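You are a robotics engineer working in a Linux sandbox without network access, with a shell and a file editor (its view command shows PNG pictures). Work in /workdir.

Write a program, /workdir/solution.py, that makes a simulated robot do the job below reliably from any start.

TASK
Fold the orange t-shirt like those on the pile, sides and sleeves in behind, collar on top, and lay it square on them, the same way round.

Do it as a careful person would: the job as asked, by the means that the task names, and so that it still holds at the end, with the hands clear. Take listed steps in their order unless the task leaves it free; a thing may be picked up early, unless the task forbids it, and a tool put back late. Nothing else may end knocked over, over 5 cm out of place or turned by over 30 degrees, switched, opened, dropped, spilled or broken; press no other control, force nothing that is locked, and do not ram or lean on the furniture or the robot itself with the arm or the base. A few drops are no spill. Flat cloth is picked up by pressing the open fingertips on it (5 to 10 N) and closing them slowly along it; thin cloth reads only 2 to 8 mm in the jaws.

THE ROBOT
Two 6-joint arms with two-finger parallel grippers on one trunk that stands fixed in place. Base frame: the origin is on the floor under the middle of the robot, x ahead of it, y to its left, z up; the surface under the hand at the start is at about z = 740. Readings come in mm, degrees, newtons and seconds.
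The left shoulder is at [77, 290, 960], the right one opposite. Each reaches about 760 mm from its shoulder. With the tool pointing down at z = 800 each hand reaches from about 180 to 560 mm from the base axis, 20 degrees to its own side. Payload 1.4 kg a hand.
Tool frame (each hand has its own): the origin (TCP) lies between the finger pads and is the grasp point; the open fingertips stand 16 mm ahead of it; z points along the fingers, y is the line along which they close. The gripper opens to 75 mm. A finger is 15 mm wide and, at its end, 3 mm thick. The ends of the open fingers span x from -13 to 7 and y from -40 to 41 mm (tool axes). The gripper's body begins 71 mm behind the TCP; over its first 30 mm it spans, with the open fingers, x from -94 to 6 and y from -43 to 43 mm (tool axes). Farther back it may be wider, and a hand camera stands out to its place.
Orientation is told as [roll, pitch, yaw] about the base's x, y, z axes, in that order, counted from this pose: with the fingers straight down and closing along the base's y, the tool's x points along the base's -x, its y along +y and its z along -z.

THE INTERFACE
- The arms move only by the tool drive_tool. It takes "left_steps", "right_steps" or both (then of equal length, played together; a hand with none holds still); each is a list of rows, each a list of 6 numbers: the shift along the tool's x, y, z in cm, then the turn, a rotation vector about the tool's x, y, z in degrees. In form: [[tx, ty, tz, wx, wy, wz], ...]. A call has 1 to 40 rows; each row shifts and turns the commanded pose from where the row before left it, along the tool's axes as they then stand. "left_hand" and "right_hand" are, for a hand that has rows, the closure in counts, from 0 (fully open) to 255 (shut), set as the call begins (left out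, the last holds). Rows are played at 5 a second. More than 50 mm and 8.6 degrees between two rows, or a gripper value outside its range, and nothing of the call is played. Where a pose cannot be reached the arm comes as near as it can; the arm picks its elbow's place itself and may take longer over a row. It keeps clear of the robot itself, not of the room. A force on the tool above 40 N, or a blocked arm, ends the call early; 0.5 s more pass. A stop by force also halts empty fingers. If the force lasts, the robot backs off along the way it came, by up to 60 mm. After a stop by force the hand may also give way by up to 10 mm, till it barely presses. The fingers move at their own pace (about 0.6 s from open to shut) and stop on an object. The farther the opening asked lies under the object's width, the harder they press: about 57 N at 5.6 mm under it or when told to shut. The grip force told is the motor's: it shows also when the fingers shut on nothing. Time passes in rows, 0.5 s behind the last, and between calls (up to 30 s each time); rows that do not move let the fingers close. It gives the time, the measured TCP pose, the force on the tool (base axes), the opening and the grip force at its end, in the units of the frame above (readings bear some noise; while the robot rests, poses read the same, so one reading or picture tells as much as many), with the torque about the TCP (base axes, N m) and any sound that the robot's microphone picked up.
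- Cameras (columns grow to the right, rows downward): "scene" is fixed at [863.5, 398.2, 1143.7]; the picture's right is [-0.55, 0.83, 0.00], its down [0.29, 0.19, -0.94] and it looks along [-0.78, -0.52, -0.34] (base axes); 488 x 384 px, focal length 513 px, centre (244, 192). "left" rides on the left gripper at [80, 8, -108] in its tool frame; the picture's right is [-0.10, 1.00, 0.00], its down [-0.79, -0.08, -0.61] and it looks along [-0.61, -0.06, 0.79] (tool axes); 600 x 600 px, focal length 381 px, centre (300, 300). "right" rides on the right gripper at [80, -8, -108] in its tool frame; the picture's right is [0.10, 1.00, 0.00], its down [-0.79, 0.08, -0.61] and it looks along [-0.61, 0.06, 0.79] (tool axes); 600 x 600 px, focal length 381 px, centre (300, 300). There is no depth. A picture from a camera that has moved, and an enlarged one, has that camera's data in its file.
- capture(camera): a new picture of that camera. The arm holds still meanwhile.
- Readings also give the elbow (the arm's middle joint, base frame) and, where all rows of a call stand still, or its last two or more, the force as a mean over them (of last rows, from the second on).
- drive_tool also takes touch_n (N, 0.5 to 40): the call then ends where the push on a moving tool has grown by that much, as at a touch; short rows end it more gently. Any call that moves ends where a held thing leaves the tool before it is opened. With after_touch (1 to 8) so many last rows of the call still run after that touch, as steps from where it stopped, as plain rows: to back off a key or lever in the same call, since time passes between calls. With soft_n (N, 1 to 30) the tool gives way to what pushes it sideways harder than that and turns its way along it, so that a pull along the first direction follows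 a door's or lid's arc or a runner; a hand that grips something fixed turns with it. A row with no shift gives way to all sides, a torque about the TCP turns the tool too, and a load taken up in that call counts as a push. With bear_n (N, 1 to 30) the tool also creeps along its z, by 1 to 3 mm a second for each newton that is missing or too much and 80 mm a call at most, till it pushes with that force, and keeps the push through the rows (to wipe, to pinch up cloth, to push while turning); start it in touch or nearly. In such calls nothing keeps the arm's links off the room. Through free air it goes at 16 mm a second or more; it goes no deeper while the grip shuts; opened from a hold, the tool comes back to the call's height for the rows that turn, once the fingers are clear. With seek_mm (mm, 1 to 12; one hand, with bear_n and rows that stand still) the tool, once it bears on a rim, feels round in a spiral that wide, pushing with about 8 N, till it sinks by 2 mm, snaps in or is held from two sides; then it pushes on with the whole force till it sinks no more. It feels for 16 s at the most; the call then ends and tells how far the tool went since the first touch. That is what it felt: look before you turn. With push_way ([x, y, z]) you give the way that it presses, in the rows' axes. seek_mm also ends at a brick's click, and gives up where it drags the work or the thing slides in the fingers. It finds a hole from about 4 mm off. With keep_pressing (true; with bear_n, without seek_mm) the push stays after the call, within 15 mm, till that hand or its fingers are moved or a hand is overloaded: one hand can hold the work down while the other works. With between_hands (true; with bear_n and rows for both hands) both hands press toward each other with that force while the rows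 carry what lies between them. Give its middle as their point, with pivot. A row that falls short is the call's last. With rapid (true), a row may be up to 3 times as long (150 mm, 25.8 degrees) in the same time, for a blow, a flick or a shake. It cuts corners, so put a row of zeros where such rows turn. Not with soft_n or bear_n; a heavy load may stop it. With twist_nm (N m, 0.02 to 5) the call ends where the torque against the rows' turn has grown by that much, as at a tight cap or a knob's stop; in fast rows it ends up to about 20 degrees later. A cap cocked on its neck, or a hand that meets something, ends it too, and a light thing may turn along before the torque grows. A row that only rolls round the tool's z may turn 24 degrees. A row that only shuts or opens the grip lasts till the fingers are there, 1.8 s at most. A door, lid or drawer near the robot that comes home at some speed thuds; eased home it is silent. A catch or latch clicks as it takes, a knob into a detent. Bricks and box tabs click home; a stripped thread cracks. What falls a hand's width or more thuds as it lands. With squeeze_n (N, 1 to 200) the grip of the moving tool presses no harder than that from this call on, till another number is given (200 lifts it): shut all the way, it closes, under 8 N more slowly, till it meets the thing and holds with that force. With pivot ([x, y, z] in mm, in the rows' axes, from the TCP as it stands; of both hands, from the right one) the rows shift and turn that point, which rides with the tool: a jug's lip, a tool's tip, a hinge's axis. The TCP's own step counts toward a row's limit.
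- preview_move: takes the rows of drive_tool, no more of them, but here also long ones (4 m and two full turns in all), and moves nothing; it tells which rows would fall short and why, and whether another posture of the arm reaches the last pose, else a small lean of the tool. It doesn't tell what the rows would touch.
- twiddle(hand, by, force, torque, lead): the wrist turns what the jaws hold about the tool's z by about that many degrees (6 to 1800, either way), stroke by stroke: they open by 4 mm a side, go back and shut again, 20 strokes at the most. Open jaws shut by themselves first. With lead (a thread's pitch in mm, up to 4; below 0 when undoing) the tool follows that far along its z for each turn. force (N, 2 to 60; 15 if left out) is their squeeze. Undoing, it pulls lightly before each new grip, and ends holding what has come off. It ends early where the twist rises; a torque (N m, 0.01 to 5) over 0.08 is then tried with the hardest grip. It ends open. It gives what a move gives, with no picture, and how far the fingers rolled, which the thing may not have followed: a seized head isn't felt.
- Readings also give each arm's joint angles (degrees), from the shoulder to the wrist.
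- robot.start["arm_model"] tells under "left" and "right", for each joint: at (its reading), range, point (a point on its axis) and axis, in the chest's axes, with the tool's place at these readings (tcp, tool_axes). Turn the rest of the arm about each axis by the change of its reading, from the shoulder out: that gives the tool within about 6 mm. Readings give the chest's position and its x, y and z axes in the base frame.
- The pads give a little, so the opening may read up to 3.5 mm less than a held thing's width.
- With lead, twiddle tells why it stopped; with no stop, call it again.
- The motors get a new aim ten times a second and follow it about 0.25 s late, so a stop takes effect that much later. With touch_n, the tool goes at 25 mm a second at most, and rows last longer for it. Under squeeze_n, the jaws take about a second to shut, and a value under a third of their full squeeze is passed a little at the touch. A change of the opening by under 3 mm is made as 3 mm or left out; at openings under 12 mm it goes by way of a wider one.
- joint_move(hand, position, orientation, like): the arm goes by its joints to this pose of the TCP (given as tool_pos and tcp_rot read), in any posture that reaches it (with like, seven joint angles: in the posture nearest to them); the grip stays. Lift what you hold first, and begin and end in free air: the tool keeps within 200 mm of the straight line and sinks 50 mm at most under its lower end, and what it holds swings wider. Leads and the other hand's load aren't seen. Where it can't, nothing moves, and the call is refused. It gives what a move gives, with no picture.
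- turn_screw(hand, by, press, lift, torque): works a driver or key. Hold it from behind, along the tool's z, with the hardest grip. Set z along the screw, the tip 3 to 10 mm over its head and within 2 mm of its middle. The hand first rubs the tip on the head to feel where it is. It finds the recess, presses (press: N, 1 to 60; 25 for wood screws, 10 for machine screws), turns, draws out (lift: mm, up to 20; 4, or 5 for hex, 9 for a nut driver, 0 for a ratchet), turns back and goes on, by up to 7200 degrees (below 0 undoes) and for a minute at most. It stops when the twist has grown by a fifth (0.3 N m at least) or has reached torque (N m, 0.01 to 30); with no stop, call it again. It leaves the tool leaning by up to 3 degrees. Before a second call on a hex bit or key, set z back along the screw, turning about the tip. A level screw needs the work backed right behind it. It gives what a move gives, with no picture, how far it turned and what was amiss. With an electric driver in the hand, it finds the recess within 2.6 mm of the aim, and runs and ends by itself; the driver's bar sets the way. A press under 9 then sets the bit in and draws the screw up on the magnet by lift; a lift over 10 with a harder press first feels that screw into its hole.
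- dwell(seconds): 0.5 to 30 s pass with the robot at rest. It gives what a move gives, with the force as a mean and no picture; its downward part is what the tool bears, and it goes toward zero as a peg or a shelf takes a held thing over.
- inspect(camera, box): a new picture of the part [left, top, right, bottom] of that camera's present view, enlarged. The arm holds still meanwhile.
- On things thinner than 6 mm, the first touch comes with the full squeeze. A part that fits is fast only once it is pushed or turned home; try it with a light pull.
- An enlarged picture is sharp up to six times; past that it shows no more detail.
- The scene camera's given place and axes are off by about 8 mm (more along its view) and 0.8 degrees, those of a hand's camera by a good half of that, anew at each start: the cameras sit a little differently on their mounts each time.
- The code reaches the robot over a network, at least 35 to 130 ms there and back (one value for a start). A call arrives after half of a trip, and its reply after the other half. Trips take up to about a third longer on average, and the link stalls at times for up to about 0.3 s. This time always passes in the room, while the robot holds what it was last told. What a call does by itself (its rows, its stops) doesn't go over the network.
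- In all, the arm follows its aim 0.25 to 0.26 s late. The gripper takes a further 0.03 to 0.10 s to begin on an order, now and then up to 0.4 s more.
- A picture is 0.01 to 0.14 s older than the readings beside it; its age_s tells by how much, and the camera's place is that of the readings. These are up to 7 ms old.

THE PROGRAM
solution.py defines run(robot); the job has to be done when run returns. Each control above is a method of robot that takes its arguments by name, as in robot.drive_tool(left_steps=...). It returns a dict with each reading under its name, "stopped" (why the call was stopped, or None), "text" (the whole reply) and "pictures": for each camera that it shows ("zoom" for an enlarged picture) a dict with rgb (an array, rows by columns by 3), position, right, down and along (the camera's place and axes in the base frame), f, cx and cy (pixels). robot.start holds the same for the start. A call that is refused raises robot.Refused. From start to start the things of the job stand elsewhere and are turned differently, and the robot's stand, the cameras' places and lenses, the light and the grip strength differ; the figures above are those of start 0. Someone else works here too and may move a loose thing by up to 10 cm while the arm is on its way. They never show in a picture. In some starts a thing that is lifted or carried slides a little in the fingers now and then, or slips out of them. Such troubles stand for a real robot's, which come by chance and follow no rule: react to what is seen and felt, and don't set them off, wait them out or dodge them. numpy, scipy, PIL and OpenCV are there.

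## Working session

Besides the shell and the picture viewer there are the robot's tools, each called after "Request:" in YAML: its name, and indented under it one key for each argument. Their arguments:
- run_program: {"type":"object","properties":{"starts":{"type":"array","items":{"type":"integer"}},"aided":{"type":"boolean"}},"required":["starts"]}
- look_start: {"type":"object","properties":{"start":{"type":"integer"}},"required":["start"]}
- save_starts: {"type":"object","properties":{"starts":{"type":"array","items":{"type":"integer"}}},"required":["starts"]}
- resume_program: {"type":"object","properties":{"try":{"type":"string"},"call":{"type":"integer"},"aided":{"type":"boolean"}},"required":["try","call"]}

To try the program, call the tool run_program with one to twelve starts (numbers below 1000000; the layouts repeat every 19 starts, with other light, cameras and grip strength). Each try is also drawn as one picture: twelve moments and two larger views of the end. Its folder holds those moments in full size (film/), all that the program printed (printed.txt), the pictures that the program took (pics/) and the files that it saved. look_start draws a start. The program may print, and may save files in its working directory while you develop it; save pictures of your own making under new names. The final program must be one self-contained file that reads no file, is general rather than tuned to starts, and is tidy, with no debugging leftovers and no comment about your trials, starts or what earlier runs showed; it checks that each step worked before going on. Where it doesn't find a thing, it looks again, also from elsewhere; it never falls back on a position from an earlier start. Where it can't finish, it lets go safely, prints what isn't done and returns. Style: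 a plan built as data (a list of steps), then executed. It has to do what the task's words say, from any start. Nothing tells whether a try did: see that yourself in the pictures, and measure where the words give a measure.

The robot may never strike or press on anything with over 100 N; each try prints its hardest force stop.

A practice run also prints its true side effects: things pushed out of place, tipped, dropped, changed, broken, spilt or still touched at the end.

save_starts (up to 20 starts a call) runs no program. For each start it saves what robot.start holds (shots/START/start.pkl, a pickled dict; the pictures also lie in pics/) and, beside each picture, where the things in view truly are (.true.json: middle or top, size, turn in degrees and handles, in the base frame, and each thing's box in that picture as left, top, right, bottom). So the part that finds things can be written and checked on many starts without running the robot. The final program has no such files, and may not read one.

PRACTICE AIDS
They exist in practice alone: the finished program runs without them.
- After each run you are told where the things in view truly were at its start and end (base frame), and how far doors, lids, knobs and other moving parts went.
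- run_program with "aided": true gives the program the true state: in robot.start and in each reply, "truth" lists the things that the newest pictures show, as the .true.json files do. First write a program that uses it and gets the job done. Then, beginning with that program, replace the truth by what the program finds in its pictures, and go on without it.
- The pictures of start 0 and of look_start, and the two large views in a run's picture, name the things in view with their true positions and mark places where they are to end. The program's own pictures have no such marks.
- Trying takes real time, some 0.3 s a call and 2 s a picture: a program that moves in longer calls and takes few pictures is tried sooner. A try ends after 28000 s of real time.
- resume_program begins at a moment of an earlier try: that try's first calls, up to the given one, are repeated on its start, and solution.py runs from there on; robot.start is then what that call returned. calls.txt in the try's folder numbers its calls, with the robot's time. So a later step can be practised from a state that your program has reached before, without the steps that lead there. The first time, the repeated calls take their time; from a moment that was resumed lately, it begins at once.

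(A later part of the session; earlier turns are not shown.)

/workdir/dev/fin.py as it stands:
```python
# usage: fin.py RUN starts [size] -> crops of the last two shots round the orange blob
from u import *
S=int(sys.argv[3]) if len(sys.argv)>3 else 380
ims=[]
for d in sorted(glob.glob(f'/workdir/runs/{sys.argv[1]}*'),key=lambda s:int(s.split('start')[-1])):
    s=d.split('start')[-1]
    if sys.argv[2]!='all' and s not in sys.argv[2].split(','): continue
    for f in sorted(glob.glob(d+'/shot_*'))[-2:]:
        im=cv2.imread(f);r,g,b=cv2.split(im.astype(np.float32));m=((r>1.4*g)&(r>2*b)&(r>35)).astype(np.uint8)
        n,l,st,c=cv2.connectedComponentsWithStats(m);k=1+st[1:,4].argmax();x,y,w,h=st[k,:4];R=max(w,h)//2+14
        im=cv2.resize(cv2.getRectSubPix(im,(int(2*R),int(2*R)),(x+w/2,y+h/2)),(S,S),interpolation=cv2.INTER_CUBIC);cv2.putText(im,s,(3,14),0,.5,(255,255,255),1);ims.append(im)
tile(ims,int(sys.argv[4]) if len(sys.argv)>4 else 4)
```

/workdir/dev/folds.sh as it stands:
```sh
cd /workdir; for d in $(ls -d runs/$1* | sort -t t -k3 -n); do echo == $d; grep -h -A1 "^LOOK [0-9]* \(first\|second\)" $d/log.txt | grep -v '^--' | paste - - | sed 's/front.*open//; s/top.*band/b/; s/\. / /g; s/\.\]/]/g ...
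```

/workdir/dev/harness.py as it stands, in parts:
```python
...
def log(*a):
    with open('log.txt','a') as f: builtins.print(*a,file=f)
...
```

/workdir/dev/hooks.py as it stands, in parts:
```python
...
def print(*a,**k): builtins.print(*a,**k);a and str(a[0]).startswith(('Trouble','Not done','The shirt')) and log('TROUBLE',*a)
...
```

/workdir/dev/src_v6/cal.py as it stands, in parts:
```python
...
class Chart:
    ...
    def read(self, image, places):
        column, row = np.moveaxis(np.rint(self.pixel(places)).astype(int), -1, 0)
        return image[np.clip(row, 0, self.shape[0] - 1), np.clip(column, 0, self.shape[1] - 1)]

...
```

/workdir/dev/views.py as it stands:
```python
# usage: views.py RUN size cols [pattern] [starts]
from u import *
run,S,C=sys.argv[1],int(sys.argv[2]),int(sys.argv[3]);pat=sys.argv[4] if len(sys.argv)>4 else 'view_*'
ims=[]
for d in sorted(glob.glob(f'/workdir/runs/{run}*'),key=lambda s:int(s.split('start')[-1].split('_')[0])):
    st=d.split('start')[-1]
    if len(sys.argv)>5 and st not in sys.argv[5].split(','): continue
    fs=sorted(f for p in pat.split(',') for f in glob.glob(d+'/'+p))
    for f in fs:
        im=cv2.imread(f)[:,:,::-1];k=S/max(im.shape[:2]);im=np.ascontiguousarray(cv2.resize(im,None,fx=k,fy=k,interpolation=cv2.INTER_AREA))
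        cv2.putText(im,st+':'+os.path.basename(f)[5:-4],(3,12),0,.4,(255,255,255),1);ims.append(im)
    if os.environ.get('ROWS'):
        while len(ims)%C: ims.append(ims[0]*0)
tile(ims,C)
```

View /workdir/pics/a.png

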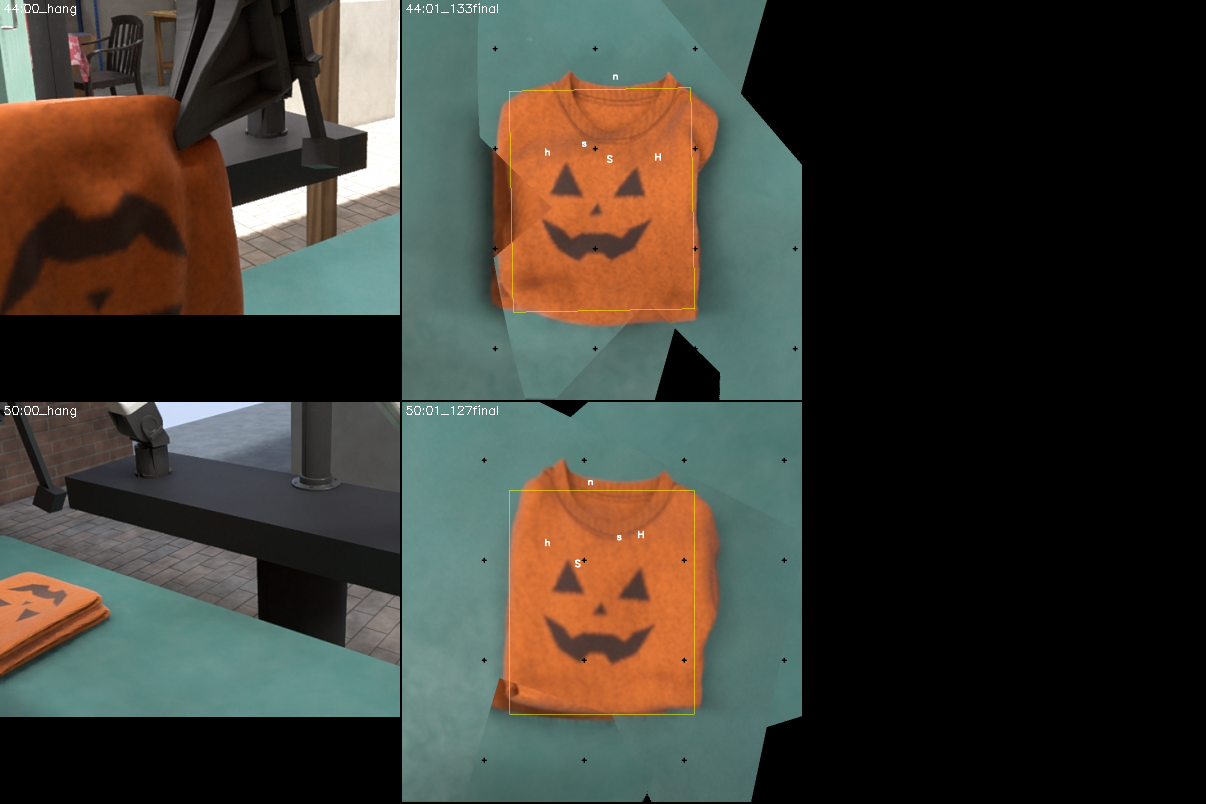

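```bash
cd /workdir; ls runs | tail -4; diff -rq src dev/src_v6; cd dev; ROWS=1 python3 views.py 031 150 13 'view_*spread*,view_*first*,view_*second*,view_*final*'
```

```text
031_start61
031_start74
032_start44
033_start50
```

View /workdir/pics/a.png

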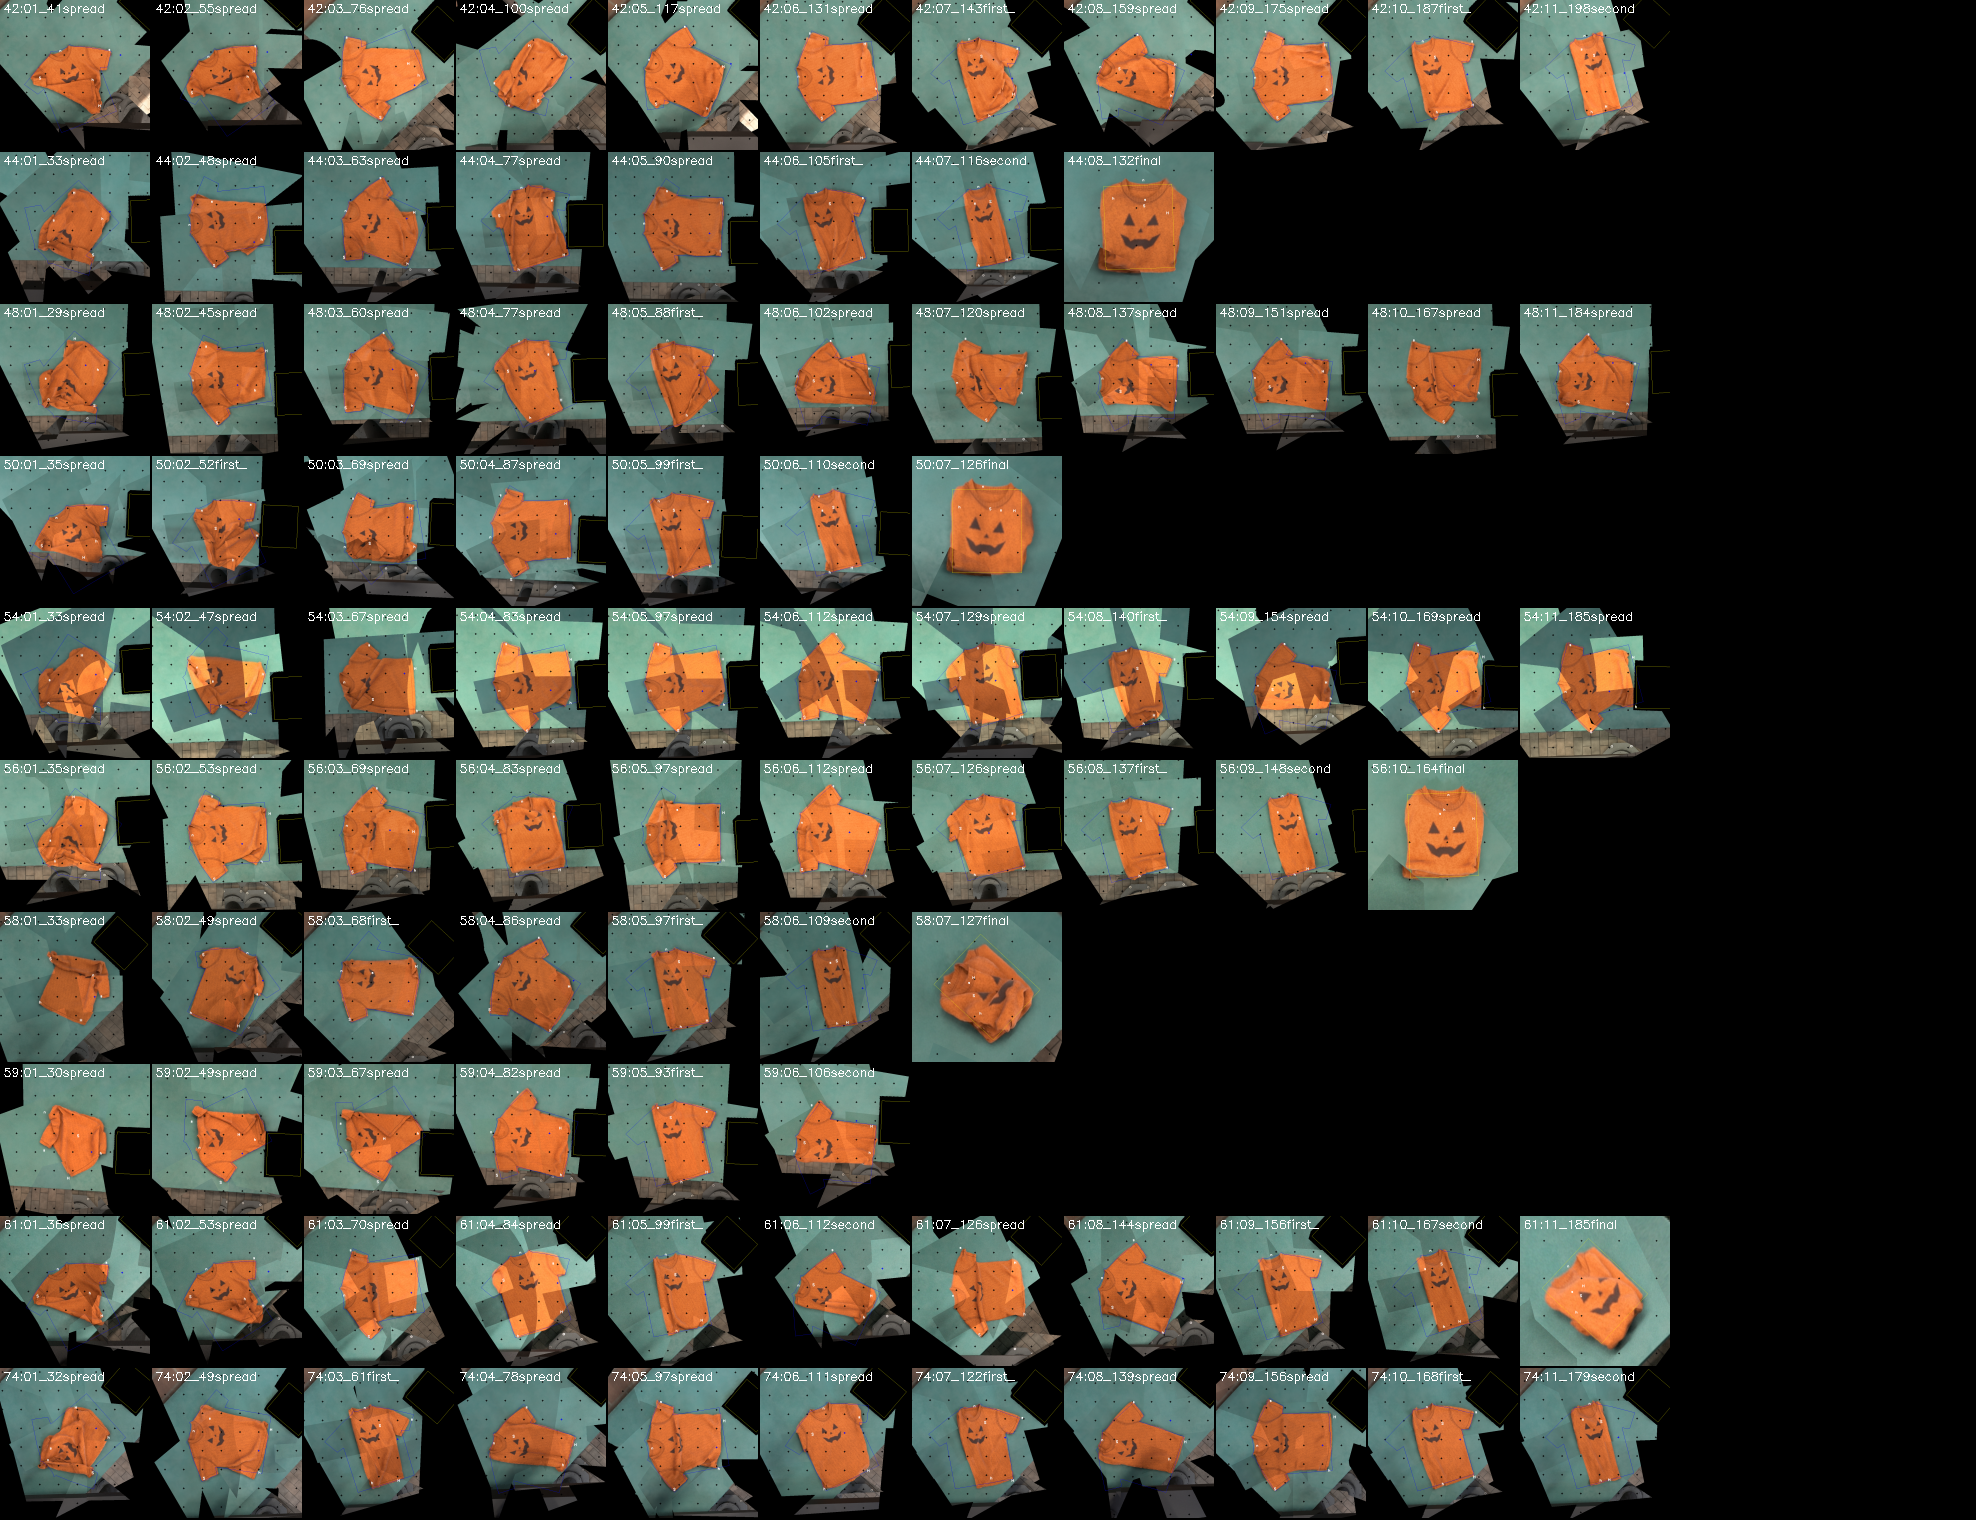

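```bash
cd /workdir; python3 - <<'E'
import re,glob
for d in sorted(glob.glob('runs/031_*')):
    t=open(d+'/log.txt').read()
    for blk in t.split('## ')[1:]:
        if not blk.startswith('  first'): continue
        rows=[[list(map(int,x.split())) for x in re.findall(r'\[([^\]]*)\]',l)] for l in blk.split('\n') if l.startswith('    [')]
        lk=re.search(r'LOOK (\d+).*open ([\d.]+) top ([\d.]+).*band (\d)',blk);pk=re.search(r'PICKED (.*)',blk)
        F=re.findall(r'F (\[[^\]]*\])',blk)
        print(d[-2:],lk.groups() if lk else '',pk.group(1) if pk else '')
        for i in(0,1): print('    ',rows[0][i][:2],rows[-1][i][:2],' '.join(f'{r[i][3]}/{r[i][4]}' for r in rows))
E
```

```text
42 ('143', '0.68', '776.0', '0') [3.7, 2.2]
     [415, 299] [662, 281] 96/8 96/8 36/38 -22/96 -21/96 1/62 1/44 1/38
     [452, -62] [274, 172] 96/8 81/24 51/55 33/31 32/24 31/8 31/8 61/16
42 ('187', '0.72', '784.0', '1') [4.1, 3.0]
     [413, 328] [661, 285] 95/8 95/8 35/38 -22/96 -21/96 1/62 1/44 16/44
     [446, -34] [274, 172] 95/0 80/16 65/55 33/31 32/24 31/8 31/8 61/16
44 ('105', '0.71', '770.0', '1') [3.2, 3.9]
     [463, 310] [630, 258] 89/16 74/24 44/67 -24/96 -28/95 2/55 2/38 17/31
     [456, -38] [245, 140] 89/0 89/16 59/55 3/31 2/24 2/0 2/0 -28/-30
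48 ('88', '0.72', '777.0', '0') [4.0, 2.5]
     [576, 152] [630, 247] 25/24 25/38 -5/67 -25/96 -27/95 2/55 2/38 17/31
     [250, -2] [245, 130] 40/-15 25/-15 25/31 3/31 3/24 17/0 2/-15 -13/-30
50 ('52', '0.62', '776.0', '1') [3.5, 3.5]
     [415, 298] [642, 250] 45/-30 30/-15 30/55 -25/96 -24/96 13/62 16/44 16/31
     [272, 215] [254, 142] 75/24 60/24 45/38 2/31 2/24 1/0 1/0 -29/-30
50 ('99', '0.71', '767.0', '1') [3.7, 3.7]
     [430, 303] [642, 251] 93/16 78/24 48/67 -25/96 -24/96 13/62 16/44 16/31
     [448, -54] [254, 142] 93/0 78/16 63/55 2/31 2/24 1/0 1/0 -29/-30
54 ('140', '0.66', '775.0', '1') [3.5, 3.4]
     [621, 177] [662, 261] 19/24 19/38 12/75 -24/96 -23/96 -1/62 1/44 16/38
     [306, 70] [275, 150] 19/0 19/0 34/31 3/31 3/24 31/8 31/8 61/16
56 ('137', '0.69', '765.0', '1') [4.3, 3.2]
     [638, 137] [662, 263] 15/31 15/44 -6/75 -24/96 -23/96 -1/62 1/44 16/38
     [304, 45] [275, 151] 15/0 15/0 30/31 4/31 3/24 31/8 31/8 61/16
58 ('68', '0.77', '775.0', '1') [4.1, 4.1]
     [603, 45] [430, 249] -77/44 -77/55 -15/55
     [251, 152] [430, -99] -47/-15 -47/-45 0/55
58 ('97', '0.71', '772.0', '1') [3.3, 3.0]
     [488, 407] [661, 287] 58/0 58/16 43/55 -29/96 -27/95 -7/62 2/44 17/44
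     [296, 104] [274, 172] 58/8 58/8 58/44 18/31 18/24 32/8 32/8 62/16
59 ('93', '0.69', '770.0', '1') [3.2, 4.0]
     [437, 274] [662, 263] 74/0 74/8 29/44 -24/96 -23/96 -1/62 1/44 16/38
     [342, -68] [275, 150] 74/0 74/0 44/38 19/31 18/24 31/8 31/8 61/16
59  Traceback (most recent call last):
  File "<stdin>", line 10, in <module>
IndexError: list index out of range
```

```bash
cd /workdir; python3 - <<'E'
import re,glob
for kind in('first','second','spread'):
  print(kind);out=[]
  for d in sorted(glob.glob('runs/02[5-7]_*')+glob.glob('runs/031_*')):
    t=open(d+'/log.txt').read();prev=None
    for blk in t.split('## ')[1:]:
        lk=re.search(r'LOOK (\d+).*open ([\d.]+) top ([\d.]+).*band (\d)',blk);pk=re.search(r'PICKED (.*)',blk)
        if lk and pk and blk.startswith('  '+kind) and 'TROUBLE' not in blk and (kind!='spread' or (prev and prev>.6)):
            w=eval(pk.group(1));L=blk.split('PICKED')[0].strip().split('\n')[-2]
            F=[float(f.split()[-1]) for f in re.findall(r'F \[([^\]]*)\]',L)];A=[a.split()[-1] for a in re.findall(r'\| [lr]\d+ \[([^\]]*)\]',L)]
            if len(w)==2 and len(F)==2:
                i=w.index(min(w));out.append((min(w),f"{d[5:8]}_{d[14:]}:{lk.group(1)} {'lr'[i]} F{F[i]} lean{A[i]} {prev}>{lk.group(2)} b{lk.group(4)}"))
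        if lk: prev=float(lk.group(2))
  out.sort();print(' | '.join(f'{a} {b}' for a,b in (out if kind!='spread' else out[::2])))
E
```

```text
first
2.0 027_43:103 r F6.1 lean16 0.92>0.71 b0 | 2.0 027_55:113 r F8.2 lean7 0.93>0.72 b1 | 2.2 031_42:143 r F5.4 lean9 0.91>0.68 b0 | 2.4 031_74:168 r F6.8 lean-1 0.93>0.75 b1 | 2.5 031_48:88 r F6.5 lean-15 0.74>0.72 b0 | 2.6 027_39:61 r F7.1 lean-15 0.9>0.85 b1 | 2.7 031_74:122 r F7.3 lean-16 0.84>0.7 b0 | 2.8 027_39:135 l F4.1 lean8 0.93>0.72 b1 | 3.0 031_42:187 r F5.1 lean1 0.92>0.72 b1 | 3.0 031_58:97 r F6.9 lean9 0.92>0.71 b1 | 3.0 031_74:61 r F8.2 lean16 0.83>0.64 b1 | 3.2 031_44:105 l F8.0 lean16 0.88>0.71 b1 | 3.2 031_56:137 r F7.5 lean0 0.86>0.69 b1 | 3.2 031_59:93 l F6.7 lean0 0.87>0.69 b1 | 3.2 031_61:99 r F5.7 lean-15 0.88>0.72 b1 | 3.3 027_43:131 r F5.4 lean-16 0.7>0.74 b1 | 3.4 027_39:76 r F9.0 lean32 0.85>0.75 b1 | 3.4 027_41:86 l F5.3 lean8 0.86>0.74 b1 | 3.4 031_54:140 r F8.6 lean0 0.85>0.66 b1 | 3.5 027_47:154 l F7.6 lean8 0.91>0.76 b1 | 3.5 031_61:156 l F7.0 lean-1 0.9>0.72 b1 | 3.7 031_50:99 l F7.0 lean16 0.94>0.71 b1
second
2.2 031_61:112 l F6.6 lean46 0.72>0.63 b0 | 2.3 027_55:124 r F8.6 lean8 0.72>0.52 b1 | 2.4 027_43:145 r F6.6 lean11 0.74>0.54 b1 | 2.4 031_74:179 l F6.2 lean45 0.75>0.52 b1 | 2.5 031_59:106 l F6.7 lean45 0.69>0.67 b1 | 2.8 031_50:110 l F6.0 lean45 0.71>0.51 b1 | 2.9 031_56:148 l F6.2 lean46 0.69>0.51 b1 | 3.0 027_39:88 l F5.5 lean45 0.75>0.52 b0 | 3.0 031_42:198 l F5.0 lean40 0.72>0.53 b1 | 3.0 031_58:109 r F9.0 lean16 0.71>0.52 b1 | 3.1 027_41:97 l F5.7 lean39 0.74>0.5 b1 | 3.1 027_47:165 l F6.1 lean46 0.76>0.5 b1 | 3.2 031_44:116 r F9.4 lean-1 0.71>0.52 b1 | 4.2 031_61:167 l F6.1 lean39 0.72>0.52 b1
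spread
1.7 027_49:142 l F5.9 lean16 0.77>0.77 b0 | 1.8 027_39:152 r F7.5 lean-17 0.72>0.73 b0 | 1.8 027_43:91 r F5.1 lean10 0.79>0.92 b1 | 2.0 027_46:48 l F6.6 lean0 0.68>0.84 b0 | 2.0 031_48:137 l F6.9 lean0 0.76>0.74 b0 | 2.1 031_59:67 r F6.4 lean49 0.65>0.66 b0 | 2.2 031_56:53 r F5.6 lean45 0.69>0.87 b0 | 2.2 031_58:86 r F7.9 lean8 0.77>0.92 b1 | 2.4 031_44:63 r F7.8 lean16 0.74>0.86 b0 | 2.5 027_39:123 l F3.8 lean32 0.8>0.93 b1 | 2.5 031_56:126 r F7.5 lean16 0.95>0.86 b1 | 2.6 027_40:124 r F3.4 lean48 0.8>0.76 b1 | 2.6 027_46:94 l F6.4 lean40 0.79>0.82 b0 | 2.6 031_42:159 l F4.8 lean45 0.68>0.68 b1 | 2.6 031_61:84 r F5.2 lean45 0.89>0.88 b1 | 2.7 031_54:47 r F6.0 lean45 0.66>0.64 b0 | 2.8 031_48:167 l F7.2 lean24 0.72>0.81 b0 | 2.8 031_50:69 r F8.9 lean-1 0.62>0.71 b0 | 2.9 027_39:47 l F7.1 lean-1 0.66>0.9 b1 | 2.9 027_43:58 l F6.1 lean45 0.74>0.74 b0 | 2.9 027_47:64 l F6.6 lean-16 0.68>0.66 b0 | 2.9 031_44:77 r F7.3 lean24 0.86>0.79 b0 | 2.9 031_54:67 l F8.1 lean16 0.64>0.76 b0 | 2.9 031_56:112 l F7.4 lean0 0.82>0.95 b0 | 2.9 031_59:82 l F6.2 lean0 0.66>0.87 b1 | 3.0 031_42:117 l F6.0 lean0 0.61>0.86 b0 | 3.0 031_48:120 l F7.8 lean17 0.69>0.76 b0 | 3.0 031_50:87 l F6.5 lean24 0.71>0.94 b1 | 3.1 027_41:75 r F5.5 lean-15 0.77>0.86 b1 | 3.2 031_48:45 l F5.8 lean0 0.68>0.82 b0 | 3.2 031_54:83 l F7.5 lean32 0.76>0.87 b0 | 3.2 031_61:126 l F6.9 lean16 0.63>0.87 b0 | 3.4 027_40:154 r F2.5 lean46 0.76>0.75 b1 | 3.4 027_46:108 l F7.5 lean23 0.82>0.74 b0 | 3.5 031_48:102 r F6.1 lean-16 0.72>0.69 b0 | 3.5 031_74:97 l F6.8 lean16 0.64>0.84 b0
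```

```bash
cd /workdir; for s in 58 61; do echo == $s; grep -A40 "^##   and_lay" runs/031_start$s/log.txt | sed 's/real [0-9]* //; s/  */ /g; s/\[ /[/g' | cut -c1-330 | grep -v "w 6[78]\|w 7[45]"; done; cd dev; python3 fin.py 031 58,61 330 4
```

```text
== 58
## and_lay real 1068
CARRY cost 44.7 [(1, ('left', 'right'))]
 [487 197 740 -80 44] [505 95 740 100 44]
 [486 200 850 -80 31] [506 92 850 100 55]
 [485 203 1005 -65 31] [506 89 1005 100 80]
 [725 -106 1037 -38 96] [809 -184 1037 36 96]
 [688 -146 1037 -50 96] [772 -224 1037 38 86]
 [650 -186 1037 -58 95] [734 -264 1037 39 75]
 [688 -146 1037 -50 96] [772 -224 1037 38 86]
 [725 -106 1025 -38 96] [809 -184 1025 36 96]
 [722 -109 910 -37 86] [806 -188 910 40 86]
 [697 -136 839 -38 86] [781 -215 839 43 75]
 [674 -160 801 -28 86] [758 -239 801 46 62]
116 sim 243.4 | l1 [486 198 746 -79 46] miss [-27 0 -24] F [-1.8 1.1 7.5] w 5.2 | r1 [499 96 740 104 48] miss [9 -16 -21] F [0.3 -0.5 14.9] w 8.1
117 sim 244.4 | l2 [501 199 763 -80 45] miss [-14 -3 -12] F [-1.9 0.1 0.8] w 5.2 | r2 [498 96 745 102 46] miss [7 -1 5] F [-1.9 -1. 3.7] w 7.4
PICKED [5.2, 7.4]
118 sim 247.0 | l10 [488 208 1009 -65 32] miss [-2 -5 -3] F [-1.7 1.1 -1.9] w 4.8 | r10 [500 97 990 102 79] miss [6 -8 15] F [3.7 1.1 0.7] w 4.8
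119 sim 251.1 | l17 [730 -99 1043 -38 96] miss [-5 -7 -6] F [-2.5 2.2 -0.9] w 4.8 | r17 [802 -159 1030 41 94] miss [7 -25 7] F [-6.1 0.9 -0.2] w 4.4
121 sim 255.0 | l5 [732 -104 924 -38 88] miss [-10 -5 -13] F [-1.8 0.8 0.6] w 4.8 | r5 [795 -168 891 45 83] miss [11 -19 19] F [-2.5 -0.1 0.2] w 4.4 rapid=True
122 sim 257.0 | l7 [690 -151 807 -30 87] miss [-16 -9 -6] F [1.1 -0.3 1.2] w 4.8 | r7 [755 -216 801 49 62] miss [3 -23 0] F [4.3 1.1 -0.7] w 4.4
123 sim 262.6 | l1 [691 -153 821 -36 89] miss [-17 -8 -19] F [-0.1 -0. 1. ] w 23.7 | r1 [754 -228 798 48 60] miss [5 -10 4] F [-1.4 0.4 -0. ] w 24.4
124 sim 263.7 | l2 [684 -156 859 -37 87] miss [-10 -5 -3] F [-3.4 2. 1. ] w 23.7 | r2 [752 -230 838 48 59] miss [6 -9 18] F [2.5 -0.8 -0.5] w 24.4
PACKET False rise 55 [-5.8 3.4] 13.5 out 35 collar/right [-7.5 -12.1] fold/left [19.2 35.4]
FINAL {'name': 'orange t-shirt', 'centre': [742.0, -145.0, 804.0], 'corners': [[743.0, -253.0, 790.0], [863.0, -109.0, 788.0], [731.0, -14.0, 790.0], [653.0, -186.0, 820.0]], 'top_z': 849.0, 'own_corners': [[708.0, -115.0, 786.0], [803.0, -96.0, 790.0], [790.0, -85.0, 790.0], [755.0, -97.0, 789.0]], 'lies_open': 0.23, 'neck': [7
== 61
## and_lay real 1848
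CARRY cost 43.8 [(1, ('left', 'right'))]
 [452 189 742 -73 44] [483 89 742 107 44]
 [451 192 852 -73 38] [484 87 852 107 67]
 [450 194 1007 -58 38] [485 84 1007 92 67]
 [714 -107 1039 -43 95] [799 -186 1039 36 96]
 [676 -147 1039 -51 96] [761 -226 1039 38 86]
 [639 -187 1039 -58 95] [724 -266 1039 39 75]
 [676 -147 1039 -51 96] [761 -226 1039 38 86]
 [714 -107 1027 -43 95] [799 -186 1027 36 96]
 [711 -110 912 -38 86] [795 -189 912 40 86]
 [685 -137 841 -38 86] [770 -216 841 43 75]
 [663 -162 803 -14 73] [748 -241 803 46 62]
174 sim 371.0 | l1 [455 189 745 -73 46] miss [-8 12 -16] F [-1.5 0.1 6.3] w 6.7 | r1 [484 93 742 108 47] miss [2 -15 -28] F [-1. -0.5 5.8] w 6.4
175 sim 372.0 | l2 [448 183 753 -73 46] miss [4 6 -1] F [1.5 1.4 -0.6] w 6.7 | r2 [472 89 751 108 46] miss [12 0 1] F [4.8 1.4 -0.7] w 6.4
PICKED [6.7, 6.4]
176 sim 374.6 | l10 [447 191 1007 -58 39] miss [4 3 1] F [-0.4 0.2 -0.4] w 6.7 | r10 [472 85 1003 93 67] miss [13 -1 4] F [0.8 1.4 -2.1] w 6.4
177 sim 378.4 | l16 [709 -104 1036 -42 94] miss [5 -2 4] F [-2.5 1.8 -0.7] w 6.7 | r16 [779 -165 1030 41 95] miss [20 -21 9] F [-5.9 2.1 0.5] w 6.4
179 sim 382.1 | l5 [705 -109 895 -37 85] miss [6 -1 17] F [-0.6 -0.2 0. ] w 6.4 | r5 [772 -173 899 45 85] miss [24 -16 14] F [-2.7 1. 0. ] w 6.1 rapid=True
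180 sim 384.1 | l7 [663 -162 819 -17 76] miss [0 0 -16] F [-1.6 1.3 1.6] w 6.4 | r7 [730 -221 801 48 63] miss [17 -20 2] F [-0.8 2.6 0.7] w 6.1
181 sim 385.1 | l1 [662 -162 819 -16 75] miss [0 1 -16] F [-2.5 1.6 1.1] w 24.3 | r1 [734 -240 800 46 62] miss [13 -1 3] F [-0.4 0.7 -0.2] w 24.0
182 sim 386.1 | l2 [659 -161 851 -13 72] miss [3 -1 7] F [3.2 -0.9 -1.3] w 24.3 | r2 [733 -243 848 46 61] miss [15 2 10] F [-0.7 0.3 -1.5] w 24.0
PACKET False rise 43 [5.2 4. ] 0.5 out 34 collar/right [-7.1 -9. ] fold/left [33.7 24.6]
FINAL {'name': 'orange t-shirt', 'centre': [741.0, -151.0, 798.0], 'corners': [[733.0, -268.0, 784.0], [882.0, -122.0, 792.0], [753.0, -6.0, 789.0], [625.0, -182.0, 778.0]], 'top_z': 827.0, 'own_corners': [[709.0, -86.0, 781.0], [779.0, -104.0, 804.0], [764.0, -75.0, 786.0], [753.0, -98.0, 783.0]], 'lies_open': 0.27, 'neck': [83
```

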